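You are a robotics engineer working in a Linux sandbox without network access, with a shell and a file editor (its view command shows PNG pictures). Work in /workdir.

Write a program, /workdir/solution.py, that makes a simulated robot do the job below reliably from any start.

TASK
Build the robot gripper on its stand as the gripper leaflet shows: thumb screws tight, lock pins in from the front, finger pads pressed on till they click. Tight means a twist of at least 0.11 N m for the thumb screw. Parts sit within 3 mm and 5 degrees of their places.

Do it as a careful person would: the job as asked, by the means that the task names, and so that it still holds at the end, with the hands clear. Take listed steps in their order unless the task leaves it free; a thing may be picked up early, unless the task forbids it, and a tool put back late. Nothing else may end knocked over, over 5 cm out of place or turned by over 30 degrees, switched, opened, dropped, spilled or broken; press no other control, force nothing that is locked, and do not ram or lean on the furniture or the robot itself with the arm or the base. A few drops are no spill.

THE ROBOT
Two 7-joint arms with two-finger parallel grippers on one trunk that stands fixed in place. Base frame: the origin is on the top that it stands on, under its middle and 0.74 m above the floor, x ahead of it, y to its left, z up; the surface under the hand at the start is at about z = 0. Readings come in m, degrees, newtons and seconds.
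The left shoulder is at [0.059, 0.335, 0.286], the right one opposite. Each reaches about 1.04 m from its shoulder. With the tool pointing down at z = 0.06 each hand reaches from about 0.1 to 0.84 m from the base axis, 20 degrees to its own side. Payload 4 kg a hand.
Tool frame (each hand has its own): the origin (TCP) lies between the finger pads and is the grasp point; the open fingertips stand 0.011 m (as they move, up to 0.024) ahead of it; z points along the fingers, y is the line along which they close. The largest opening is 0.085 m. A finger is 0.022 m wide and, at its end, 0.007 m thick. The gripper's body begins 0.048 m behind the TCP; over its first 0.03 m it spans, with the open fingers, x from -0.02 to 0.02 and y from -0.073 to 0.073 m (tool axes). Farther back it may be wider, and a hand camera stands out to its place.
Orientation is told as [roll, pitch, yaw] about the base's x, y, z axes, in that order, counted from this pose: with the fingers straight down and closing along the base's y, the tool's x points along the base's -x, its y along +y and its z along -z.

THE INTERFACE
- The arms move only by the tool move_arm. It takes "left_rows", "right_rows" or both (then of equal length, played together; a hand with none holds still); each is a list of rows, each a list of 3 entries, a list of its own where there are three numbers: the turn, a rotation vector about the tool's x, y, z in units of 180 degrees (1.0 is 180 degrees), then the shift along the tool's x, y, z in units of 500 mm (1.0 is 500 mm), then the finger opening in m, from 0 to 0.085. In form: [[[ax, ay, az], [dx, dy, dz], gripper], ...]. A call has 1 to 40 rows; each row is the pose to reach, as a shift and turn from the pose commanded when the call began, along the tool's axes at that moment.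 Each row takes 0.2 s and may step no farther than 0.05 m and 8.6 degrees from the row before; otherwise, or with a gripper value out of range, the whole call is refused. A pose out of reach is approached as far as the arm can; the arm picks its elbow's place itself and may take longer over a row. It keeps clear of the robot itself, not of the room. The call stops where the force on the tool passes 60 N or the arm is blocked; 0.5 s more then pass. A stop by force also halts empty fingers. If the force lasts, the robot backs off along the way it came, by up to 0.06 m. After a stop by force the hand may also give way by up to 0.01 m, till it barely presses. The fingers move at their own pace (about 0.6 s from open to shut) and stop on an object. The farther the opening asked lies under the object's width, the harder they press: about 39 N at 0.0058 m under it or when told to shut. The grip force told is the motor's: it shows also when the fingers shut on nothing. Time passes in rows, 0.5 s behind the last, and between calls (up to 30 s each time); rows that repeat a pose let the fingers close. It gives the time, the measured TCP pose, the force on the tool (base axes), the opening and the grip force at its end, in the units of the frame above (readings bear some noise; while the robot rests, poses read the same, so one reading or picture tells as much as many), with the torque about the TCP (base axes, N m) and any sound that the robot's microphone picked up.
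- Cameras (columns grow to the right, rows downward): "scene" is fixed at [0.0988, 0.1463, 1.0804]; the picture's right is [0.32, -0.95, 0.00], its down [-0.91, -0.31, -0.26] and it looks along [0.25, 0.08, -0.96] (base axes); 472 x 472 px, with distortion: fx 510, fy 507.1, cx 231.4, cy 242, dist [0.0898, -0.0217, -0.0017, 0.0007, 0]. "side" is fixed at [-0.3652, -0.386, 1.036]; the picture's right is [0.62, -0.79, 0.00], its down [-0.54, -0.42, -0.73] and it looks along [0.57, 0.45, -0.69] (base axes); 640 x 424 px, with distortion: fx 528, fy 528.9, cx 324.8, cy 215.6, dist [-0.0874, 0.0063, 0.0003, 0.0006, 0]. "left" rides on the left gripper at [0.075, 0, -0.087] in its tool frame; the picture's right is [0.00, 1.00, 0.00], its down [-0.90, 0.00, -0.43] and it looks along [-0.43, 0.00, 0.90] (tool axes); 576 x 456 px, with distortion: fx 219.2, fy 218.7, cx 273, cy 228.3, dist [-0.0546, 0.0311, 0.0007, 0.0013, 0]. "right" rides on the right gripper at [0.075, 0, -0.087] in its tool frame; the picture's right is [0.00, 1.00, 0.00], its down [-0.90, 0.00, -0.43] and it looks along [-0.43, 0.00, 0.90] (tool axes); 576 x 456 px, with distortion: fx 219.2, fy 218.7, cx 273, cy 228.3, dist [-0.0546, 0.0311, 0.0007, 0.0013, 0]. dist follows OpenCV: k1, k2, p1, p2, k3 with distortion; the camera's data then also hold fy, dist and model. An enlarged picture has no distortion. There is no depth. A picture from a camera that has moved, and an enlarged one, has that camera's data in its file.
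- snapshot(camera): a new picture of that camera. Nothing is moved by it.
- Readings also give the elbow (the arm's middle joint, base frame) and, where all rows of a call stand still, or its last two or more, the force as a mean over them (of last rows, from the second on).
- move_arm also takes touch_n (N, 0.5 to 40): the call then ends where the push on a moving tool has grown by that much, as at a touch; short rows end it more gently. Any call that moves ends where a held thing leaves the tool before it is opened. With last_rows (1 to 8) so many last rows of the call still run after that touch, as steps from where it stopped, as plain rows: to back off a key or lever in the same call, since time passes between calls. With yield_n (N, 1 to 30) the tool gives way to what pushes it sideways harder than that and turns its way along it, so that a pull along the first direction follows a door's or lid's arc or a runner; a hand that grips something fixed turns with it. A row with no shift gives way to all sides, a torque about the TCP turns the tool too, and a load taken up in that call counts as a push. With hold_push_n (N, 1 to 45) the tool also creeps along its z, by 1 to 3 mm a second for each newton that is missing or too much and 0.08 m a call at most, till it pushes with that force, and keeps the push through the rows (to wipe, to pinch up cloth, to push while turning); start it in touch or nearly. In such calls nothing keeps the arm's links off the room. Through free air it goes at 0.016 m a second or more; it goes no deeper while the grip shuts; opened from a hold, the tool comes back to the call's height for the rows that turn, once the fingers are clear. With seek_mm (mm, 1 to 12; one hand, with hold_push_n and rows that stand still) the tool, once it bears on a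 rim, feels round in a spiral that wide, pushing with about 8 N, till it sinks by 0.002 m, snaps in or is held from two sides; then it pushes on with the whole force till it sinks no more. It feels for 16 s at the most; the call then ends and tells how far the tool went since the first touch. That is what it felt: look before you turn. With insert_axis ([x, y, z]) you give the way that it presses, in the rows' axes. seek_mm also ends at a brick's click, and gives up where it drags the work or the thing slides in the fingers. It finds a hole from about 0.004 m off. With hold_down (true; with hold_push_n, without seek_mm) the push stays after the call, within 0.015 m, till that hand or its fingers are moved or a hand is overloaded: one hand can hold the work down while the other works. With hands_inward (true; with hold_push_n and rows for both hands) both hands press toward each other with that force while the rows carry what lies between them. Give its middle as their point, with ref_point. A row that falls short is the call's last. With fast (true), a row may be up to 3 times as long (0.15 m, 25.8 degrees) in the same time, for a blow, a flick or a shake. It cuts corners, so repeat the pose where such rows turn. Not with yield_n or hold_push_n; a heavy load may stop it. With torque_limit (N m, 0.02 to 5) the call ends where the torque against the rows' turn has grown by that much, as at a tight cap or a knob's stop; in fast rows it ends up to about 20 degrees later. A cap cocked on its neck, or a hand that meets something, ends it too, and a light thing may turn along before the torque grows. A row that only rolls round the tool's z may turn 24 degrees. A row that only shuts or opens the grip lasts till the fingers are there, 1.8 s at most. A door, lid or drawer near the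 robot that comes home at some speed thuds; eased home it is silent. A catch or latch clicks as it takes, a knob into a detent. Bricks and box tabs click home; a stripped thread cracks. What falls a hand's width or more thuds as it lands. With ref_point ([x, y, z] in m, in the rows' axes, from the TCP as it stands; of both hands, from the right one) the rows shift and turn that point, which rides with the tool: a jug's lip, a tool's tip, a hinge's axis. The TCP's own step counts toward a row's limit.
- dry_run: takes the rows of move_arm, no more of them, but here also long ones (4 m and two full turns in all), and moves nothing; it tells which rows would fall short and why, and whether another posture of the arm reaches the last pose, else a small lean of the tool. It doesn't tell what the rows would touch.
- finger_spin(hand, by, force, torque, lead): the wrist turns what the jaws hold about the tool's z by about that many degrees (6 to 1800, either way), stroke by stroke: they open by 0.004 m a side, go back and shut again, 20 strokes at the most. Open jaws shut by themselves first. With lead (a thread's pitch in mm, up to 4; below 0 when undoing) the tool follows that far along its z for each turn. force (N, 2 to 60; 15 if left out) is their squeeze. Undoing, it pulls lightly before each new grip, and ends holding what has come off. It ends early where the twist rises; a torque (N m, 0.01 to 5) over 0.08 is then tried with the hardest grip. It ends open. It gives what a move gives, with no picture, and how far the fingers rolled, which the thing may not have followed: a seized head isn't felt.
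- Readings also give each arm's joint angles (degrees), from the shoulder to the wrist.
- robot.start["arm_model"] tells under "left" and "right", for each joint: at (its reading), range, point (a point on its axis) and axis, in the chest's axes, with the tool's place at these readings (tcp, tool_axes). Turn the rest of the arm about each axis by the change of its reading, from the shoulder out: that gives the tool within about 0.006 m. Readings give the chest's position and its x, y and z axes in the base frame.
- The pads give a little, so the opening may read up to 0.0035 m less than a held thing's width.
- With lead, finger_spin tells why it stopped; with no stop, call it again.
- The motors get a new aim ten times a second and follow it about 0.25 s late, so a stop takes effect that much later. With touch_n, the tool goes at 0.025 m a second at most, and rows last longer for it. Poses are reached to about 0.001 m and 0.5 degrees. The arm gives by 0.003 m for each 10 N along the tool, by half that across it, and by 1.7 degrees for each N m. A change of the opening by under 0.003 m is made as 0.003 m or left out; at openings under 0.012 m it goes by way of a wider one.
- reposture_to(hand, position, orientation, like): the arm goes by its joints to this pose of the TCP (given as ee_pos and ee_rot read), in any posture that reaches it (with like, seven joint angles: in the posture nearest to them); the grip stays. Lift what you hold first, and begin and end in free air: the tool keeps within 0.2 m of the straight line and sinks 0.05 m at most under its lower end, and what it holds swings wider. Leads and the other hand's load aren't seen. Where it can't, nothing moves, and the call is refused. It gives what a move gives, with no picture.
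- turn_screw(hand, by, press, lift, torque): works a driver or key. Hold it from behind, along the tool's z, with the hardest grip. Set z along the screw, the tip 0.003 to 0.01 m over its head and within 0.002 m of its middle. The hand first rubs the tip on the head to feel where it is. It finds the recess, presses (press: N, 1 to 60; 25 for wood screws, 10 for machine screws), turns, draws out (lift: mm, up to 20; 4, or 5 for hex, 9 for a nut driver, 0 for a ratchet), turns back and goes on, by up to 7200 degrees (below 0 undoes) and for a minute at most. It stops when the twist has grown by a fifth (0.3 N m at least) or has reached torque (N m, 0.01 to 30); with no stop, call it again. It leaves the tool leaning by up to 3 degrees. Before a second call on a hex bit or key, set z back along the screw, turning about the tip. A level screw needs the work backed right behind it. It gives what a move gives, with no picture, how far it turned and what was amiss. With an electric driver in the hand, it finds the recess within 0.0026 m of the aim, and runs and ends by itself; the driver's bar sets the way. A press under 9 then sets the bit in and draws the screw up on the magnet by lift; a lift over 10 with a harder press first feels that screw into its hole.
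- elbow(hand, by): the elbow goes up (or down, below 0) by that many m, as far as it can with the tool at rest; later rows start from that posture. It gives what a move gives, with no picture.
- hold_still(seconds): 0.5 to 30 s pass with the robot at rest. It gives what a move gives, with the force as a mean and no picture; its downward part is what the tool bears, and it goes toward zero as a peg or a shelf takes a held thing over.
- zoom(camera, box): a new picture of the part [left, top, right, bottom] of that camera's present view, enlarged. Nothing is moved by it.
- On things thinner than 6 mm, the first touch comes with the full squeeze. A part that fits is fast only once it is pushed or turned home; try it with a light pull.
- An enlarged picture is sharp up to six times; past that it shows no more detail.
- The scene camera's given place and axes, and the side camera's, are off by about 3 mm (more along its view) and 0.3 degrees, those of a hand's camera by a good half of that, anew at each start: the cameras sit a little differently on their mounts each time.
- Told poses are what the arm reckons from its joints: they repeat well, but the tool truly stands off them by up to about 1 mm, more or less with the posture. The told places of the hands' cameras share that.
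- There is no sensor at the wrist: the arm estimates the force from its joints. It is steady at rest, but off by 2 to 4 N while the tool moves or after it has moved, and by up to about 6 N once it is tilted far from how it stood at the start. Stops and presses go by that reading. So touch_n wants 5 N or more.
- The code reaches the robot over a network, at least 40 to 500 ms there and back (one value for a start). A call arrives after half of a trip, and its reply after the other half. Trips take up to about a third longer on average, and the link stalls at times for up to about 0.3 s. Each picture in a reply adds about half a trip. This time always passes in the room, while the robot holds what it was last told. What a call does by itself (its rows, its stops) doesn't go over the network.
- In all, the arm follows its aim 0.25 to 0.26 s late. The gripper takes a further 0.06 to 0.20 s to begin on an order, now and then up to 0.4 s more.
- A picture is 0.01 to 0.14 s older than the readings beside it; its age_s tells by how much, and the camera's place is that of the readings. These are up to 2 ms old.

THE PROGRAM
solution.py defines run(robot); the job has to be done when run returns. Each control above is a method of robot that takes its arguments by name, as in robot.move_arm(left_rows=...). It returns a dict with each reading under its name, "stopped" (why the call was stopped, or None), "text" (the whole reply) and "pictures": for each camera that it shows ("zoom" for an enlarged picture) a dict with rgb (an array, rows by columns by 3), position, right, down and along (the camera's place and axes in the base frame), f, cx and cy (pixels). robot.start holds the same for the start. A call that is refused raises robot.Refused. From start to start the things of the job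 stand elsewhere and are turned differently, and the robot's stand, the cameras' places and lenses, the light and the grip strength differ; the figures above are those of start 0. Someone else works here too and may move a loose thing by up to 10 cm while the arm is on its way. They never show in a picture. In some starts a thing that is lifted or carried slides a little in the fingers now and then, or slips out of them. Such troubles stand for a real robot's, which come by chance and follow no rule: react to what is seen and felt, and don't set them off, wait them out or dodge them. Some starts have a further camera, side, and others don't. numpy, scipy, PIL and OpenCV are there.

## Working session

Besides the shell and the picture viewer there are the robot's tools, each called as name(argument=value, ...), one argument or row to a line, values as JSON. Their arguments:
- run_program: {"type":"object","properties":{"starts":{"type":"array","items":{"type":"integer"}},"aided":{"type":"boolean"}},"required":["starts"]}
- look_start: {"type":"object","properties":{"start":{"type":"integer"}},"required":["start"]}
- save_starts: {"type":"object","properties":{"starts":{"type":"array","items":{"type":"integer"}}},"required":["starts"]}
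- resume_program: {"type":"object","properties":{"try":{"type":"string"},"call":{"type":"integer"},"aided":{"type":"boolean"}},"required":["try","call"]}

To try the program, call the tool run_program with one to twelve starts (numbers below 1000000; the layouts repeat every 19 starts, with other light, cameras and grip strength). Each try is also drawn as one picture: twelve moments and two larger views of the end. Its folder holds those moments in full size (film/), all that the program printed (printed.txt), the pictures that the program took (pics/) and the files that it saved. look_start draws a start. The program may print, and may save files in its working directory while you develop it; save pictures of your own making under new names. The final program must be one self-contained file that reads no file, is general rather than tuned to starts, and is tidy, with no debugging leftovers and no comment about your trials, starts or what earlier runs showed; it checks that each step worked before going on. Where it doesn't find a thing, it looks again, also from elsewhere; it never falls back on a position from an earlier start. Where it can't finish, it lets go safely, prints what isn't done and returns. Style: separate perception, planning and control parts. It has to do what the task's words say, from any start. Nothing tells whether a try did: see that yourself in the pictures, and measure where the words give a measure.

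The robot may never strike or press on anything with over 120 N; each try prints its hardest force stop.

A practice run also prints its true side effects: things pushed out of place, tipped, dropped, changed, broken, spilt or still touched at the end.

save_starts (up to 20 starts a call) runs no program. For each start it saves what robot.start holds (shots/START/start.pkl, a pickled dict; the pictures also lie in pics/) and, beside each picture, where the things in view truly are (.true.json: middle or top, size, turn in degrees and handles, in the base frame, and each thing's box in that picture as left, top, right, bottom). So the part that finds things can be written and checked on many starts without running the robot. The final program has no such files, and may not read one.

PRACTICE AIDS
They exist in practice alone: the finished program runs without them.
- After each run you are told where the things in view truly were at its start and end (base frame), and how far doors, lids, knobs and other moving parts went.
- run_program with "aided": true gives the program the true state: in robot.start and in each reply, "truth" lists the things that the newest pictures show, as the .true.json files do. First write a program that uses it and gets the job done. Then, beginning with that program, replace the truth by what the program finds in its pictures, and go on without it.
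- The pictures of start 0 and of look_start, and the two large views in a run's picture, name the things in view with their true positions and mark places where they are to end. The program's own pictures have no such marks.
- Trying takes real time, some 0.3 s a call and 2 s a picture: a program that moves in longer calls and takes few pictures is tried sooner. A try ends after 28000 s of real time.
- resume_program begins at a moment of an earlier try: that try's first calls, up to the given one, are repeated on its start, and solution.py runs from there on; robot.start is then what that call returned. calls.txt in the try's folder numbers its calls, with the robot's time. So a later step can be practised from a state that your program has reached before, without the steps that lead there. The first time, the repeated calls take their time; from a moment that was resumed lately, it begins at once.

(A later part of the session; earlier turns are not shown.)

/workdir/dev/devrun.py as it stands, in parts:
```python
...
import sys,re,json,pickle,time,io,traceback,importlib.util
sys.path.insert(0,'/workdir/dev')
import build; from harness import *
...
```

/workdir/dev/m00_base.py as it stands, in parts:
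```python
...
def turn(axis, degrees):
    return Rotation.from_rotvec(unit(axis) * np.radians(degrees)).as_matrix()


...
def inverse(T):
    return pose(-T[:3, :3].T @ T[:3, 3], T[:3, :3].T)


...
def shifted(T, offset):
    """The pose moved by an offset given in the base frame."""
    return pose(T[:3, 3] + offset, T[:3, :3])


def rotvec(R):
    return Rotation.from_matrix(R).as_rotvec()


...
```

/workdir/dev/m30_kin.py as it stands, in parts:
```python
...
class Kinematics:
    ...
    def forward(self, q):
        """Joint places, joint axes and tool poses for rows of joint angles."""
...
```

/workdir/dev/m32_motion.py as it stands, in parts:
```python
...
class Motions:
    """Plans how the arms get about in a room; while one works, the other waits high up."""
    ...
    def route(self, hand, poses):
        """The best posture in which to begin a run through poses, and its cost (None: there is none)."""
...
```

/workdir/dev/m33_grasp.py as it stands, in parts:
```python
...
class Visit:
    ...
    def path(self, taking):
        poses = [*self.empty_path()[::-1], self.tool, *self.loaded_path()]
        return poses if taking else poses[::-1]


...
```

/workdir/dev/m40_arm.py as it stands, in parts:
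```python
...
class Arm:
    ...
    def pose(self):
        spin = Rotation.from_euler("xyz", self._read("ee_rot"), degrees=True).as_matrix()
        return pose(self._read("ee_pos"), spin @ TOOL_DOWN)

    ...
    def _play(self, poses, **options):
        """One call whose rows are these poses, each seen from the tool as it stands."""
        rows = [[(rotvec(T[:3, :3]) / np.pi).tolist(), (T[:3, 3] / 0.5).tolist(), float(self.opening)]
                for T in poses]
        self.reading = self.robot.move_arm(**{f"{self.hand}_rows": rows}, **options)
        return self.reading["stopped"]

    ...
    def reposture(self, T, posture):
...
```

```bash
cd /workdir; cut -c1-260 runs/009_start0/log.txt; ls runs/009_start0/ov
```

```text
#1 zoom {'camera': 'left', 'box': [132, 195, 414, 418]}
#2 zoom {'camera': 'right', 'box': [132, 195, 414, 418]}
==== pinion 0 (state_2) cpu 0
== plan pinion left w=14.0 tilt 2>0 last=True grip <0.00 0.00 38.99 | 127.3 127.3 0.0> 12.7s
#3 t=18 repost r   -> p=[398.2, -328.9, 791.9] r=[57.9, -38.0, -68.8] F=[-6.3, 0.8, 1.8] w=85.2 q=[0, -20, 0, 60, 0, 75, 133] 
#4 t=32 repost l   -> p=[226.3, 673.7, 219.6] r=[-2.4, -0.1, 137.7] F=[-1.0, 0.0, 0.7] w=85.2 q=[-62, 14, 3, 108, -2, 56, 108] 
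#5 t=34 move_a l n=1 d=[0.0, 0.0, 0.0] g=25.0  -> p=[226.4, 673.7, 219.4] r=[-2.3, -0.1, 137.7] F=[-0.9, -0.2, 0.7] w=24.7  
      left joints allow a turn about the tool's z of: [70.0, -350.0]
#6 zoom {'camera': 'left', 'box': [229, 144, 325, 220]}
  . pinion n=1 e=0.79 p=0.92 s=1.00 by <-0.53 0.59 0.06 | -1.1 1.7 0.1>
  . pinion n=1 e=0.79 p=0.92 s=1.00 by <0.00 0.01 -0.01 | 0.0 0.0 0.0>
#7 t=36 move_a l n=4 d=[-0.9, 1.6, 121.8] g=25.0  -> p=[226.9, 676.5, 97.9] r=[0.2, -0.1, 137.4] F=[-0.8, 1.0, 1.5] w=24.7  
      left joints allow a turn about the tool's z of: [130.0, -350.0]
#8 zoom {'camera': 'left', 'box': [224, 176, 320, 252]}
  . pinion n=2 e=0.83 p=1.00 s=1.00 by <-0.09 -0.07 0.42 | 0.0 0.0 0.0>
  . pinion n=2 e=0.83 p=1.00 s=1.00 by <0.04 -0.07 0.21 | 0.0 0.0 -0.0>
#9 t=39 move_a l n=1 d=[0.5, -0.9, 29.7] g=25.0  -> p=[228.1, 677.0, 68.6] r=[-0.1, 0.1, 137.9] F=[-1.2, 0.8, 1.3] w=24.7  
      left joints allow a turn about the tool's z of: [130.0, -350.0]
#10 t=41 move_a l n=8 d=[-0.1, 0.4, 30.4] g=25.0 {'touch_n': 8} -> p=[227.9, 677.2, 37.9] r=[-0.1, 0.2, 137.4] F=[0.4, -1.9, 1.7] w=24.7  
      left joints allow a turn about the tool's z of: [130.0, -350.0]
#11 zoom {'camera': 'left', 'box': [226, 215, 322, 291]}
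  . pinion n=3 e=0.84 p=1.00 s=1.00 by <-0.17 -0.24 0.25 | 0.1 -0.0 -0.0>
  . pinion n=3 e=0.84 p=1.00 s=1.00 by <0.01 -0.02 0.05 | 0.0 -0.0 0.0>
#12 t=44 move_a l n=1 d=[0.4, 0.7, -0.6] g=25.0  -> p=[227.3, 675.9, 38.2] r=[0.1, -0.5, 137.4] F=[0.2, -1.1, 0.7] w=24.7  
      left joints allow a turn about the tool's z of: [130.0, -350.0]
#13 t=45 move_a l n=1 d=[-0.1, -0.7, -0.3] g=25.0  -> p=[228.3, 676.9, 39.2] r=[-0.2, 0.1, 137.9] F=[-1.8, -1.8, 2.2] w=24.7  
      left joints allow a turn about the tool's z of: [130.0, -350.0]
#14 t=46 move_a l n=1 d=[-0.1, 0.7, 0.7] g=25.0  -> p=[228.0, 676.5, 38.2] r=[0.2, 0.0, 137.6] F=[-1.3, -2.6, 3.1] w=24.7  
      left joints allow a turn about the tool's z of: [130.0, -350.0]
#15 t=47 move_a l n=1 d=[-0.2, 0.2, -0.3] g=25.0  -> p=[227.8, 676.4, 38.3] r=[0.2, 0.0, 137.6] F=[-1.6, -2.7, 3.1] w=24.7  
      left joints allow a turn about the tool's z of: [130.0, -350.0]
#16 t=49 move_a l n=1 d=[0.0, 0.0, 0.0] g=0.0  -> p=[227.5, 676.1, 38.6] r=[-0.1, 0.1, 137.6] F=[-1.1, -1.3, 1.3] w=13.2  
      left joints allow a turn about the tool's z of: [130.0, -350.0]
#17 t=51 move_a l n=4 d=[-0.0, -0.4, -19.9] g=0.0 {'touch_n': 25} -> p=[227.5, 676.4, 58.2] r=[-0.1, 0.1, 137.6] F=[1.0, -1.6, -0.3] w=13.2  
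      left joints allow a turn about the tool's z of: [130.0, -350.0]
#18 zoom {'camera': 'left', 'box': [225, 214, 321, 290]}
  . held <-0.22 0.12 -0.59 | 0.9 -0.1 -1.5> (True,)
#19 t=54 move_a l n=5 d=[0.4, -0.5, -161.8] g=0.0  -> p=[228.8, 676.4, 220.9] r=[0.0, -0.2, 137.6] F=[-1.6, -1.7, 0.3] w=13.2  
      left joints allow a turn about the tool's z of: [140.0, -350.0]
#20 t=58 repost l   -> p=[357.3, 260.6, 220.2] r=[0.0, 0.1, 29.9] F=[0.1, 0.1, 0.0] w=13.2 q=[8, 6, -5, 118, 1, 56, 136] 
#21 zoom {'camera': 'left', 'box': [225, 215, 321, 291]}
  . held <-0.01 0.01 -0.00 | 0.0 -0.0 -0.1> (False,)
#22 zoom {'camera': 'left', 'box': [219, 152, 329, 239]}
  . housing n=1 e=0.73 p=1.00 s=0.70 by <0.18 0.94 -0.30 | 0.1 -0.0 -0.0>
#23 t=62 move_a l n=3 d=[-0.3, -0.8, 105.5] g=0.0  -> p=[357.7, 260.0, 114.2] r=[0.8, 0.1, 28.7] F=[-1.1, -0.4, 1.3] w=13.2  
      left joints allow a turn about the tool's z of: [120.0, -360.0]
#24 zoom {'camera': 'left', 'box': [225, 215, 321, 291]}
  . held <0.01 0.01 -0.00 | 0.0 0.0 -0.1> (False,)
#25 zoom {'camera': 'left', 'box': [186, 171, 364, 312]}
  . housing n=2 e=0.74 p=1.00 s=0.70 by <-0.35 -0.29 -0.06 | 0.0 -0.0 0.0>
#26 t=65 move_a l n=1 d=[-0.0, 0.4, 2.6] g=0.0  -> p=[357.8, 259.9, 112.4] r=[0.7, 0.1, 28.2] F=[-0.4, -0.2, 1.5] w=13.2  
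      left joints allow a turn about the tool's z of: [120.0, -360.0]
#27 zoom {'camera': 'left', 'box': [225, 215, 321, 291]}
  . held <-0.00 0.01 -0.03 | 0.0 0.0 -0.1> (False,)
#28 t=67 move_a l n=1 d=[0.0, 0.5, 1.8] g=0.0  -> p=[357.7, 260.8, 110.5] r=[1.2, 0.1, 28.3] F=[-0.6, -0.2, 3.7] w=13.2  
      left joints allow a turn about the tool's z of: [120.0, -360.0]
#29 t=68 move_a l n=1 d=[0.4, -0.3, -0.1] g=0.0  -> p=[356.8, 259.6, 110.0] r=[0.6, -0.4, 28.2] F=[0.1, 0.1, 1.3] w=13.2  
      left joints allow a turn about the tool's z of: [120.0, -360.0]
#30 t=69 move_a l n=1 d=[-1.0, 0.4, -0.6] g=0.0  -> p=[357.7, 261.2, 111.1] r=[1.2, 0.1, 28.2] F=[-1.5, -0.1, 0.4] w=13.2  
      left joints allow a turn about the tool's z of: [120.0, -360.0]
#31 t=70 move_a l n=1 d=[0.6, -0.7, 0.5] g=0.0  -> p=[358.0, 260.2, 109.7] r=[0.7, 0.1, 28.7] F=[-1.5, 0.1, 2.0] w=13.2  
      left joints allow a turn about the tool's z of: [120.0, -360.0]
#32 t=73 move_a l n=10 d=[0.3, 0.2, 14.6] g=0.0 {'touch_n': 6} -> p=[357.9, 259.9, 96.7] r=[0.8, 0.0, 28.3] F=[2.0, -0.8, 2.7] w=13.2  
      left joints allow a turn about the tool's z of: [110.0, -360.0]
  * touch 0.0005937 <-0.63 -0.11 0.59 | -0.0 0.1 0.0>
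#33 t=74 move_a l n=1 d=[0.0, 0.0, 0.0] g=21.0  -> p=[356.7, 260.5, 95.7] r=[0.8, 0.0, 28.3] F=[0.4, 0.1, 1.6] w=21.1  
      left joints allow a turn about the tool's z of: [110.0, -360.0]
#34 zoom {'camera': 'left', 'box': [223, 217, 319, 293]}
#35 t=77 move_a l n=3 d=[0.0, -0.0, -20.0] g=21.0  -> p=[357.2, 260.2, 115.7] r=[0.8, 0.0, 28.3] F=[-1.1, -1.9, 0.3] w=21.1  
      left joints allow a turn about the tool's z of: [120.0, -360.0]
#36 t=78 move_a l n=1 d=[0.3, 0.2, -40.0] g=21.0  -> p=[357.7, 259.8, 155.8] r=[0.7, -0.2, 28.3] F=[0.3, -1.8, 0.4] w=21.1  
      left joints allow a turn about the tool's z of: [120.0, -360.0]
#37 zoom {'camera': 'left', 'box': [224, 178, 320, 254]}
#38 t=80 move_a l n=2 d=[0.3, 1.0, -64.2] g=21.0  -> p=[357.3, 259.0, 219.9] r=[1.2, 0.2, 28.2] F=[-0.1, 0.8, 1.3] w=21.1  
      left joints allow a turn about the tool's z of: [40.0, -320.0]
  . pinion n=2 e=0.85 p=1.00 s=1.00 by <0.37 -0.16 -0.35 | 0.1 0.2 3.6>
  * left 0.8517 <-0.27 -0.27 0.24 | 0.0 0.3 3.6>
==== rack 0 (state_38) cpu 17
== plan rack right w=11.9 tilt 10>15 last=True grip <0.00 -6.32 46.84 | -119.3 -119.3 -15.7> 6.1s
#39 t=90 repost l   -> p=[398.4, 329.6, 792.1] r=[-55.7, -41.6, 65.8] F=[1.4, -2.6, 0.5] w=21.1 q=[-1, -20, 0, 60, 0, 75, 137] 
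#40 t=93 repost r   -> p=[516.9, -17.9, 542.2] r=[21.8, -23.9, -16.9] F=[-0.1, -0.7, 1.9] w=85.2 q=[37, 13, 1, 56, 5, 79, 131] 
#41 t=96 repost r   -> p=[280.0, 236.7, 220.0] r=[-8.1, -5.6, 25.5] F=[-1.1, 0.1, 3.5] w=85.2 q=[72, 47, -4, 52, 12, 84, 129] 
#42 t=97 move_a r n=1 d=[0.0, 0.0, 0.0] g=22.9  -> p=[280.1, 236.2, 220.0] r=[-8.0, -5.6, 25.4] F=[-1.8, 1.1, 4.1] w=22.8  
      right joints allow a turn about the tool's z of: [330.0, -50.0]
#43 zoom {'camera': 'right', 'box': [257, 146, 353, 222]}
  . rack n=1 e=0.81 p=1.00 s=1.00 by <0.71 0.52 1.26 | 0.9 1.0 -0.0>
#44 t=100 move_a r n=3 d=[10.0, 17.8, 108.7] g=22.9  -> p=[279.6, 238.5, 109.8] r=[-9.0, -5.1, 25.0] F=[-1.2, -0.8, 1.9] w=22.8  
      right joints allow a turn about the tool's z of: [340.0, -60.0]
#45 zoom {'camera': 'right', 'box': [256, 187, 352, 263]}
  . rack n=2 e=0.84 p=1.00 s=1.00 by <-0.44 -0.44 -0.40 | -0.0 -1.3 -0.0>
#46 t=102 move_a r n=1 d=[-0.5, -1.8, 30.7] g=22.9  -> p=[285.3, 234.7, 80.1] r=[-7.4, -4.5, 25.3] F=[0.1, -0.3, 2.4] w=22.8  
      right joints allow a turn about the tool's z of: [340.0, -60.0]
#47 t=104 move_a r n=8 d=[0.2, -0.8, 30.2] g=22.9 {'touch_n': 8} -> p=[289.4, 230.7, 49.7] r=[-8.0, -4.9, 25.4] F=[-2.6, 1.1, 2.2] w=22.8  
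      right joints allow a turn about the tool's z of: [340.0, -70.0]
#48 zoom {'camera': 'right', 'box': [250, 211, 381, 315]}
  . rack n=3 e=0.86 p=1.00 s=1.00 by <-0.08 -0.12 -0.50 | -0.1 -0.0 0.0>
#49 t=107 move_a r n=1 d=[-0.3, 0.5, -0.2] g=22.9  -> p=[289.1, 231.7, 49.8] r=[-7.4, -5.0, 25.3] F=[-2.4, -1.3, 3.4] w=22.8  
      right joints allow a turn about the tool's z of: [340.0, -70.0]
#50 t=108 move_a r n=1 d=[-0.2, -0.6, 0.0] g=22.9  -> p=[289.8, 230.9, 49.9] r=[-7.8, -4.6, 25.4] F=[-1.0, -0.3, 1.4] w=22.8  
      right joints allow a turn about the tool's z of: [340.0, -70.0]
#51 t=109 move_a r n=1 d=[0.1, 0.5, -0.1] g=22.9  -> p=[289.7, 231.8, 50.4] r=[-7.7, -4.6, 25.4] F=[-1.8, -0.3, 2.8] w=22.8  
      right joints allow a turn about the tool's z of: [340.0, -70.0]
#52 t=110 move_a r n=1 d=[0.5, -0.3, 0.5] g=22.9  -> p=[289.1, 230.5, 49.4] r=[-7.8, -5.1, 25.4] F=[-2.4, 1.3, 3.8] w=22.8  
      right joints allow a turn about the tool's z of: [340.0, -70.0]
#53 t=112 move_a r n=1 d=[0.0, 0.0, 0.0] g=0.0  -> p=[288.8, 230.4, 49.4] r=[-7.4, -5.1, 25.4] F=[-4.1, -1.7, 4.1] w=12.0  
      right joints allow a turn about the tool's z of: [340.0, -70.0]
#54 t=114 move_a r n=4 d=[-2.8, -2.1, -20.2] g=0.0 {'touch_n': 25} -> p=[290.1, 232.0, 70.4] r=[-7.5, -5.1, 25.4] F=[-2.3, -0.6, 0.5] w=12.0  
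      right joints allow a turn about the tool's z of: [340.0, -60.0]
#55 zoom {'camera': 'right', 'box': [252, 214, 377, 313]}
  . held <0.31 0.03 0.02 | 0.0 -0.0 -0.0> (False,)
#56 t=116 move_a r n=4 d=[-12.4, -19.8, -147.8] g=0.0  -> p=[289.0, 231.6, 220.0] r=[-7.8, -4.8, 25.4] F=[-2.0, -2.4, 1.1] w=12.0  
      right joints allow a turn about the tool's z of: [340.0, -50.0]
#57 t=128 repost r   -> p=[351.6, 295.6, 220.0] r=[0.0, 15.1, 179.9] F=[-1.7, 0.4, 1.4] w=12.0 q=[72, 55, 1, 36, 14, 84, -72] 
#58 zoom {'camera': 'right', 'box': [252, 214, 377, 313]}
  . held <0.02 0.01 -0.04 | 0.0 -0.0 -0.0> (False,)
#59 zoom {'camera': 'right', 'box': [226, 189, 322, 265]}
  . housing n=1 e=0.90 p=0.83 s=0.42 by <0.48 0.89 0.27 | -0.0 0.0 0.1>
#60 t=131 move_a r n=3 d=[-24.1, 0.4, 94.5] g=0.0  -> p=[353.2, 296.1, 123.6] r=[0.0, 15.1, -179.7] F=[-0.8, -0.1, 0.1] w=12.0  
      right joints allow a turn about the tool's z of: [110.0, -270.0]
#61 zoom {'camera': 'right', 'box': [252, 214, 377, 313]}
  . held <0.03 0.01 0.00 | 0.0 -0.0 -0.0> (False,)
#62 zoom {'camera': 'right', 'box': [212, 201, 342, 304]}
  . housing n=2 e=0.88 p=0.91 s=0.42 by <-0.90 0.01 0.53 | -0.0 0.0 0.0>
#63 t=134 move_a r n=1 d=[-1.1, 0.0, 3.4] g=0.0  -> p=[352.9, 295.0, 118.6] r=[0.2, 14.7, 179.9] F=[-1.8, 1.1, 1.2] w=12.0  
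      right joints allow a turn about the tool's z of: [110.0, -270.0]
#64 zoom {'camera': 'right', 'box': [252, 214, 377, 313]}
  . held <0.02 -0.00 0.01 | -0.0 -0.0 0.0> (False,)
#65 t=136 move_a r n=1 d=[0.2, -1.1, -0.4] g=0.0  -> p=[353.2, 296.4, 118.8] r=[0.2, 14.8, -179.9] F=[-1.2, -0.9, 1.2] w=12.0  
      right joints allow a turn about the tool's z of: [110.0, -270.0]
#66 t=138 move_a r n=1 d=[-0.2, 0.3, -0.2] g=0.0  -> p=[351.9, 296.0, 120.0] r=[0.0, 15.3, -180.0] F=[-1.2, 0.3, 2.5] w=12.0  
      right joints allow a turn about the tool's z of: [110.0, -270.0]
#67 t=139 move_a r n=1 d=[0.8, -0.1, 1.3] g=0.0  -> p=[353.6, 295.8, 118.2] r=[0.2, 14.8, -179.5] F=[-1.7, -0.2, 1.6] w=12.0  
      right joints allow a turn about the tool's z of: [110.0, -260.0]
#68 t=140 move_a r n=1 d=[-0.4, -0.3, -0.9] g=0.0  -> p=[353.5, 296.0, 119.0] r=[0.1, 14.8, -180.0] F=[-2.4, 0.0, 1.0] w=12.0  
      right joints allow a turn about the tool's z of: [110.0, -270.0]
#69 t=142 move_a r n=11 d=[-4.3, -0.1, 14.4] g=0.0 {'touch_n': 6} -> p=[352.9, 296.9, 115.8] r=[0.2, 14.8, -179.9] F=[-3.7, -0.9, 3.4] w=12.0  stopped in row 7 (right hand): the force on the tool changed by as much as was asked; the commanded pose now lies on 
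      right joints allow a turn about the tool's z of: [110.0, -270.0] | stopped in row 7 (right hand): the force on the tool changed by as much as was asked; the commanded pose now lies on the row's line, as far along as the tool got
  * touch 0.0108 <-0.75 -0.21 10.80 | -0.2 -0.1 -0.0>
#70 t=149 move_a r n=5 d=[0.0, 0.0, 0.0] g=0.0 {'hold_push_n': 8, 'seek_mm': 2, 'insert_axis': [-0.254, -0.001, 0.967]} -> p=[352.7, 294.4, 104.5] r=[0.2, 15.1, 179.9] F=[-1.3, -0.1, 4.0] w=12.0  stopped in row 5 (right hand): it sank and bears again, or is he
      right joints allow a turn about the tool's z of: [120.0, -270.0] | the right tool went since the first touch: [0.0004, -0.0025, -0.0112] | stopped in row 5 (right hand): it sank and bears again, or is held from two sides; the commanded pose is now the me
  * seek -0.0004719 <1.77 -0.19 -0.47 | 0.1 -0.1 -0.2>
#71 t=150 move_a r n=1 d=[0.0, 0.0, 0.0] g=18.9  -> p=[352.8, 294.5, 104.5] r=[0.2, 15.1, 179.9] F=[-1.2, 0.0, 4.0] w=18.7  
      right joints allow a turn about the tool's z of: [120.0, -270.0]
#72 zoom {'camera': 'right', 'box': [256, 216, 374, 310]}
#73 t=153 move_a r n=2 d=[0.0, 0.0, -20.0] g=18.9  -> p=[347.2, 294.1, 123.9] r=[0.2, 15.2, 179.9] F=[-0.1, 0.2, 3.2] w=18.5  
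      right joints allow a turn about the tool's z of: [110.0, -270.0]
#74 t=154 move_a r n=1 d=[0.4, -0.5, -39.8] g=18.9  -> p=[337.7, 294.5, 161.2] r=[0.3, 15.1, 179.9] F=[-2.6, -0.5, 0.8] w=18.5  
      right joints allow a turn about the tool's z of: [110.0, -260.0]
#75 zoom {'camera': 'right', 'box': [255, 189, 351, 265]}
#76 t=156 move_a r n=2 d=[14.8, 0.1, -56.9] g=18.9  -> p=[337.1, 295.0, 221.5] r=[0.2, 15.1, 179.9] F=[-2.0, -1.2, 1.5] w=18.5  
      right joints allow a turn about the tool's z of: [110.0, -260.0]
  . rack n=2 e=0.88 p=1.00 s=0.86 by <0.17 -0.21 0.01 | -0.4 0.1 0.0>
  * left 0.8777 <1.94 -0.39 -0.46 | -0.2 0.0 -0.2>
==== rack 1 (state_76) cpu 26
== plan rack left w=11.9 tilt 0>0 last=True grip <0.00 0.00 49.01 | 127.3 -127.3 0.0> 2.4s
#77 t=161 repost r   -> p=[555.2, -14.0, 563.6] r=[-31.9, 15.6, 137.5] F=[-4.1, 0.4, 1.2] w=18.5 q=[36, 17, 1, 48, 6, 80, -73] 
#78 t=164 repost r   -> p=[398.5, -328.4, 791.6] r=[-63.7, 15.2, 97.5] F=[-6.9, 1.5, 1.2] w=18.5 q=[-1, -20, 0, 59, -1, 76, -72] 
#79 t=170 repost l   -> p=[521.9, 544.7, 219.8] r=[-0.3, -0.2, 169.6] F=[-1.1, -2.3, 3.2] w=21.1 q=[-24, 31, 1, 81, 0, 68, 36] 
#80 t=172 move_a l n=1 d=[0.0, 0.0, 0.0] g=22.9  -> p=[521.9, 544.6, 220.0] r=[-0.3, -0.2, 169.5] F=[-1.0, -2.4, 3.3] w=21.1  
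      left joints allow a turn about the tool's z of: [180.0, -260.0]
#81 zoom {'camera': 'left', 'box': [205, 142, 301, 218]}
  . rack n=1 e=0.68 p=1.00 s=1.00 by <1.45 1.81 0.72 | 4.8 -1.0 -1.0>
#82 t=174 move_a l n=3 d=[7.0, 0.9, 111.3] g=22.9  -> p=[528.1, 542.9, 108.2] r=[-0.9, -5.0, 168.6] F=[1.4, -0.6, 1.8] w=21.1  
      left joints allow a turn about the tool's z of: [180.0, -250.0]
#83 zoom {'camera': 'left', 'box': [190, 170, 292, 251]}
  . rack n=2 e=0.85 p=1.00 s=1.00 by <-0.75 -2.18 0.08 | -5.1 1.0 1.1>
  . rack n=2 e=0.85 p=1.00 s=1.00 by <-0.03 -0.11 0.20 | -0.0 -0.0 0.0>
#84 t=176 move_a l n=1 d=[-4.4, -1.0, 29.4] g=22.9  -> p=[521.3, 546.1, 80.7] r=[-0.3, 0.1, 170.1] F=[-2.0, -1.0, 0.3] w=21.1  
      left joints allow a turn about the tool's z of: [190.0, -260.0]
#85 t=179 move_a l n=8 d=[0.3, 0.5, 31.4] g=22.9 {'touch_n': 8} -> p=[521.7, 545.5, 48.0] r=[0.2, -0.1, 169.6] F=[-2.0, -0.7, 1.3] w=21.1  
      left joints allow a turn about the tool's z of: [190.0, -260.0]
#86 zoom {'camera': 'left', 'box': [157, 191, 300, 304]}
  . rack n=3 e=0.86 p=1.00 s=1.00 by <0.03 0.08 -0.53 | -0.5 -0.2 0.0>
  . rack n=3 e=0.86 p=1.00 s=1.00 by <-0.01 -0.16 0.21 | -0.0 -0.0 0.0>
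#87 t=181 move_a l n=1 d=[-0.3, -0.1, -1.1] g=22.9  -> p=[521.7, 545.7, 49.5] r=[0.2, -0.1, 169.6] F=[-2.1, -0.6, 0.5] w=21.1  
      left joints allow a turn about the tool's z of: [190.0, -260.0]
#88 t=182 move_a l n=1 d=[-0.2, 0.0, 0.4] g=22.9  -> p=[521.5, 545.7, 49.3] r=[0.0, 0.4, 169.6] F=[-1.4, -1.0, 0.9] w=21.1  
      left joints allow a turn about the tool's z of: [190.0, -260.0]
#89 t=184 move_a l n=1 d=[-0.0, 0.0, 0.2] g=22.9  -> p=[521.3, 545.6, 49.1] r=[-0.2, -0.3, 169.6] F=[-1.0, -0.4, 0.6] w=21.1  
      left joints allow a turn about the tool's z of: [190.0, -260.0]
#90 t=185 move_a l n=1 d=[0.0, 0.0, 0.0] g=0.0  -> p=[521.3, 545.8, 49.2] r=[-0.2, -0.3, 170.1] F=[-0.7, -0.5, 0.2] w=12.0  
      left joints allow a turn about the tool's z of: [190.0, -260.0]
#91 t=187 move_a l n=4 d=[0.1, 0.0, -19.9] g=0.0 {'touch_n': 25} -> p=[521.1, 544.9, 68.8] r=[0.2, 0.1, 169.7] F=[-0.8, -0.5, -4.1] w=12.0  
      left joints allow a turn about the tool's z of: [190.0, -260.0]
#92 zoom {'camera': 'left', 'box': [162, 192, 298, 299]}
  . held <-0.17 -0.00 0.05 | -0.1 0.1 0.2> (False,)
#93 t=190 move_a l n=4 d=[0.5, -0.3, -151.2] g=0.0  -> p=[521.1, 545.8, 220.3] r=[0.2, 0.1, 169.7] F=[1.0, -0.4, -1.9] w=12.0  
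      left joints allow a turn about the tool's z of: [180.0, -260.0]
#94 t=194 repost l   -> p=[358.5, 226.2, 220.1] r=[-0.1, 0.1, -179.9] F=[-0.8, -0.3, -1.5] w=12.0 q=[19, 7, 0, 116, 0, 56, -19] 
#95 zoom {'camera': 'left', 'box': [162, 192, 298, 299]}
  . held <-0.20 -0.00 0.08 | -0.0 0.2 0.0> (False,)
#96 zoom {'camera': 'left', 'box': [226, 158, 322, 234]}
  . housing n=1 e=0.82 p=0.89 s=0.31 by <0.22 -0.90 0.05 | -0.0 0.0 -0.0>
#97 t=197 move_a l n=3 d=[-0.6, 0.6, 94.4] g=0.0  -> p=[357.8, 224.9, 125.2] r=[0.1, -0.5, -179.9] F=[0.5, -0.2, -0.2] w=12.0  
      left joints allow a turn about the tool's z of: [280.0, -240.0]
#98 zoom {'camera': 'left', 'box': [162, 192, 298, 299]}
  . held <-0.09 0.01 0.01 | 0.0 0.1 0.0> (False,)
#99 zoom {'camera': 'left', 'box': [204, 181, 340, 289]}
  . housing n=2 e=0.82 p=1.00 s=0.32 by <0.26 -0.00 -0.71 | 0.0 0.0 -0.1>
#100 t=200 move_a l n=1 d=[0.3, -0.6, 3.2] g=0.0  -> p=[358.8, 226.5, 122.4] r=[-0.2, -0.8, -179.5] F=[0.8, -1.3, 0.0] w=12.0  
      left joints allow a turn about the tool's z of: [280.0, -240.0]
#101 zoom {'camera': 'left', 'box': [162, 192, 298, 299]}
  . held <-0.05 0.00 0.06 | 0.0 0.0 -0.0> (False,)
#102 t=202 move_a l n=1 d=[-0.7, 1.0, 1.4] g=0.0  -> p=[358.1, 225.3, 120.8] r=[-0.2, -0.8, -179.5] F=[1.5, -0.7, -0.2] w=12.0  
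      left joints allow a turn about the tool's z of: [280.0, -240.0]
#103 t=204 move_a l n=1 d=[0.0, -0.2, -0.3] g=0.0  -> p=[358.4, 225.1, 121.3] r=[-0.2, -0.7, 180.0] F=[1.7, -1.2, -0.3] w=12.0  
      left joints allow a turn about the tool's z of: [280.0, -240.0]
#104 t=205 move_a l n=1 d=[-0.3, -0.4, 0.3] g=0.0  -> p=[357.5, 225.9, 120.7] r=[0.2, -0.7, -179.6] F=[1.1, -0.9, -0.1] w=12.0  
      left joints allow a turn about the tool's z of: [280.0, -240.0]
#105 t=206 move_a l n=1 d=[0.6, 0.4, -0.4] g=0.0  -> p=[357.9, 225.2, 121.1] r=[0.1, -0.8, -179.7] F=[1.3, -0.8, -0.1] w=12.0  
      left joints allow a turn about the tool's z of: [280.0, -240.0]
#106 t=208 move_a l n=11 d=[0.5, -0.3, 15.0] g=0.0 {'touch_n': 6} -> p=[358.3, 225.2, 118.6] r=[0.0, -0.7, -179.7] F=[1.5, -1.0, 0.1] w=12.0  stopped in row 5 (left hand): the force on the tool changed by as much as was asked; the commanded pose now lies on th
      left joints allow a turn about the tool's z of: [280.0, -240.0] | stopped in row 5 (left hand): the force on the tool changed by as much as was asked; the commanded pose now lies on the row's line, as far along as the tool got
  * touch 0.01155 <-0.37 -0.18 11.55 | -0.0 0.1 0.0>
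#107 t=212 move_a l n=5 d=[0.0, 0.0, 0.0] g=0.0 {'hold_push_n': 8, 'seek_mm': 2, 'insert_axis': [0.015, -0.003, 1.0]} -> p=[358.0, 223.9, 107.1] r=[-1.1, -0.4, 179.8] F=[-1.1, 0.3, 1.5] w=12.0  stopped in row 5 (left hand): it sank and bears again, or is held 
      left joints allow a turn about the tool's z of: [270.0, -230.0] | the left tool went since the first touch: [-0.0004, -0.0008, -0.0103] | stopped in row 5 (left hand): it sank and bears again, or is held from two sides; the commanded pose is now the meas
  * seek 5.384e-05 <-0.73 -0.13 0.05 | -0.3 -1.0 -0.5>
#108 t=214 move_a l n=1 d=[0.0, 0.0, 0.0] g=18.9  -> p=[358.0, 223.9, 107.0] r=[-1.1, -0.4, 179.8] F=[-1.0, 0.1, 1.1] w=18.5  
      left joints allow a turn about the tool's z of: [270.0, -230.0]
#109 zoom {'camera': 'left', 'box': [165, 194, 295, 296]}
#110 t=216 move_a l n=2 d=[0.0, 0.0, -20.0] g=18.9  -> p=[357.8, 223.3, 127.3] r=[-1.1, -0.3, 179.8] F=[-0.8, 0.2, -0.7] w=18.5  
      left joints allow a turn about the tool's z of: [280.0, -240.0]
#111 t=217 move_a l n=1 d=[0.4, -0.2, -39.7] g=18.9  -> p=[359.2, 222.8, 167.0] r=[-1.1, -0.2, 179.8] F=[-1.4, -0.3, -2.3] w=18.5  
      left joints allow a turn about the tool's z of: [280.0, -240.0]
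#112 zoom {'camera': 'left', 'box': [192, 171, 293, 251]}
#113 t=219 move_a l n=2 d=[-1.0, -1.0, -53.0] g=18.9  -> p=[357.7, 223.2, 220.4] r=[-1.3, -0.6, 179.8] F=[0.4, 0.4, -1.0] w=18.5  
      left joints allow a turn about the tool's z of: [200.0, -160.0]
  . rack n=2 e=0.82 p=1.00 s=0.77 by <0.13 -0.20 0.07 | 0.3 0.9 0.2>
  * left 0.8211 <-0.61 -0.33 0.12 | -0.0 -0.1 -0.3>
0006_pinion.jpg
0008_pinion.jpg
0011_pinion.jpg
0018_held.jpg
0021_held.jpg
0022_housing.jpg
0024_held.jpg
0025_housing.jpg
0027_held.jpg
0037_pinion.jpg
0043_rack.jpg
0045_rack.jpg
0048_rack.jpg
0055_held.jpg
0058_held.jpg
0059_housing.jpg
0061_held.jpg
0062_housing.jpg
0064_held.jpg
0075_rack.jpg
0081_rack.jpg
0083_rack.jpg
0086_rack.jpg
0092_held.jpg
0095_held.jpg
0096_housing.jpg
0098_held.jpg
0099_housing.jpg
0101_held.jpg
0112_rack.jpg
```

View /workdir/runs/009_start0/film.png

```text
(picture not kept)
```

```bash
cd /workdir; cat > solution.py <<'EOF'
import sys; sys.path.insert(0,'/workdir/dev')
from m50_job import *
np.set_printoptions(precision=2,suppress=True,linewidth=200)
def run(robot):
    a=Arm(robot,'left'); M=Motions(robot.start); rng=np.random.default_rng(0)
    T=pose((0.36,0.26,0.25),turn(Z,30)@TOOL_DOWN)
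    b=Arm(robot,'right'); b.reposture(M.arms['right'].forward(np.r_[Motions.WAITING[:6],130])[2][0],np.r_[Motions.WAITING[:6],130])
    a.reposture(T,M.route('left',[T])[0]); C=T.copy()
    def err(): E=inverse(C)@a.pose; return np.r_[E[:3,3]*1000,np.degrees(rotvec(E[:3,:3]))]
    def go(poses,**o):
        nonlocal C
        a._play([inverse(C)@P for P in poses],**o); C=poses[-1]
    print('after reposture',err())
    def series(name,f,n=12):
        E=[]
        for k in range(n): f(k); E.append(err())
        E=np.array(E); print(name,'mean',E.mean(0),'sd',E.std(0),'step sd',np.diff(E,axis=0).std(0)[:3]); return E
    series('zero rows x1',lambda k:go([C]))
    series('zero rows x5',lambda k:go([C]*5))
    def hs(k): a.reading=robot.hold_still(seconds=1)
    series('hold_still',hs,5)
    series('tiny',lambda k:go([shifted(T,rng.normal(0,0.0003,3))]))
    series('5mm',lambda k:go([shifted(T,rng.normal(0,0.005,3))]))
    series('5mm+4 still',lambda k:go([shifted(T,rng.normal(0,0.005,3))]*5))
    series('down 3mm',lambda k:go([shifted(C,-0.003*Z)]))
    series('down 3mm slow',lambda k:go([shifted(C,-0.0005*Z*n) for n in range(1,7)],touch_n=10))
    series('up 30',lambda k:go([shifted(C,0.03*Z*(-1)**k)]))
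    for gain in (1,0.5):
        G=C.copy(); out=[]
        for k in range(14):
            d=G[:3,3]-a.pose[:3,3]; go([shifted(C,gain*d)]); out.append(np.linalg.norm(G[:3,3]-a.pose[:3,3])*1000)
        print('servo',gain,np.array(out))
EOF
```

```text
(no output)
```

run_program(
  starts=[0],
)

```text
start 0: the program ran to its end; ended at 205 s after 131 calls; force stops 0; side effects: none; picture: runs/010_start0/film.png
truly, at the start (base frame, m): jaw rack middle [0.533, 0.571, 0.018], turned 80.0 degrees; gripper finger middle [0.327, 0.562, 0.042], turned -77.0 degrees; lock pin middle [0.209, 0.519, 0.026], turned -77.0 degrees; jaw sensor middle [0.299, 0.375, 0.033], turned -77.0 degrees; jaw rack middle [0.29, 0.257, 0.019], turned 115.0 degrees; gripper finger middle [0.415, 0.092, 0.042], turned 45.0 degrees; lock pin middle [0.309, 0.07, 0.026], turned -91.0 degrees; jaw sensor middle [0.363, -0.092, 0.033], turned -91.0 degrees; jaw pinion middle [0.228, 0.676, 0.012], turned -72.0 degrees; gripper cover middle [0.428, -0.043, 0.019], turned -91.0 degrees; wrist camera middle [0.223, -0.012, 0.01], turned 179.0 degrees; finger pad middle [0.232, 0.372, 0.019], turned -77.0 degrees; thumb screw middle [0.288, 0.426, 0.027], turned 103.0 degrees; finger pad middle [0.302, -0.098, 0.019], turned 65.0 degrees; thumb screw middle [0.364, -0.04, 0.027], turned 89.0 degrees; right parts board middle [0.36, -0.01, 0.018], turned -91.0 degrees
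truly, at the end (base frame, m): jaw rack middle [0.533, 0.571, 0.018], turned 80.0 degrees; gripper finger middle [0.327, 0.562, 0.042], turned -77.0 degrees; lock pin middle [0.209, 0.519, 0.026], turned -77.0 degrees; jaw sensor middle [0.299, 0.375, 0.033], turned -77.0 degrees; jaw rack middle [0.29, 0.257, 0.019], turned 115.0 degrees; gripper finger middle [0.415, 0.092, 0.042], turned 45.0 degrees; lock pin middle [0.309, 0.07, 0.026], turned -91.0 degrees; jaw sensor middle [0.363, -0.092, 0.033], turned -91.0 degrees; jaw pinion middle [0.228, 0.676, 0.012], turned -72.0 degrees; gripper cover middle [0.428, -0.043, 0.019], turned -91.0 degrees; wrist camera middle [0.223, -0.012, 0.01], turned 179.0 degrees; finger pad middle [0.232, 0.372, 0.019], turned -77.0 degrees; thumb screw middle [0.288, 0.426, 0.027], turned 103.0 degrees; finger pad middle [0.302, -0.098, 0.019], turned 65.0 degrees; thumb screw middle [0.364, -0.04, 0.027], turned 89.0 degrees; left parts board middle [0.277, 0.454, 0.018], turned -77.0 degrees
after reposture [-0.11  0.4  -0.3   0.1   0.1  -0.  ]
zero rows x1 mean [-0.25  0.43 -0.3   0.1   0.1  -0.1 ] sd [0. 0. 0. 0. 0. 0.] step sd [0. 0. 0.]
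zero rows x5 mean [-0.25  0.43 -0.3   0.1   0.1  -0.1 ] sd [0. 0. 0. 0. 0. 0.] step sd [0. 0. 0.]
hold_still mean [-0.25  0.43 -0.3   0.1   0.1  -0.1 ] sd [0. 0. 0. 0. 0. 0.] step sd [0. 0. 0.]
tiny mean [ 0.04  0.26 -0.16  0.1   0.1  -0.1 ] sd [0.25 0.2  0.23 0.   0.   0.  ] step sd [0.35 0.3  0.33]
5mm mean [-0.04 -0.01 -0.02  0.08  0.06 -0.08] sd [0.3  0.19 0.33 0.04 0.05 0.04] step sd [0.47 0.29 0.49]
5mm+4 still mean [ 0.07  0.11 -0.12  0.1   0.1  -0.1 ] sd [0.19 0.2  0.16 0.   0.   0.  ] step sd [0.24 0.26 0.25]
down 3mm mean [-0.03 -0.21  0.06  0.04  0.1  -0.09] sd [0.39 0.23 0.24 0.05 0.   0.03] step sd [0.62 0.37 0.42]
down 3mm slow mean [ 0.07 -0.09 -0.25  0.07  0.1  -0.1 ] sd [0.24 0.19 0.37 0.05 0.   0.  ] step sd [0.17 0.26 0.58]
up 30 mean [ 0.09  0.03 -0.4   0.1   0.05 -0.06] sd [0.21 0.13 0.37 0.1  0.05 0.05] step sd [0.35 0.23 0.71]
servo 1 [0.44 0.36 1.01 0.87 0.5  1.02 0.8  0.32 0.32 1.17 0.64 0.43 0.74 0.5 ]
servo 0.5 [0.56 0.49 1.04 1.21 0.74 0.67 1.2  0.75 0.65 0.59 0.96 0.55 0.68 0.56]
```

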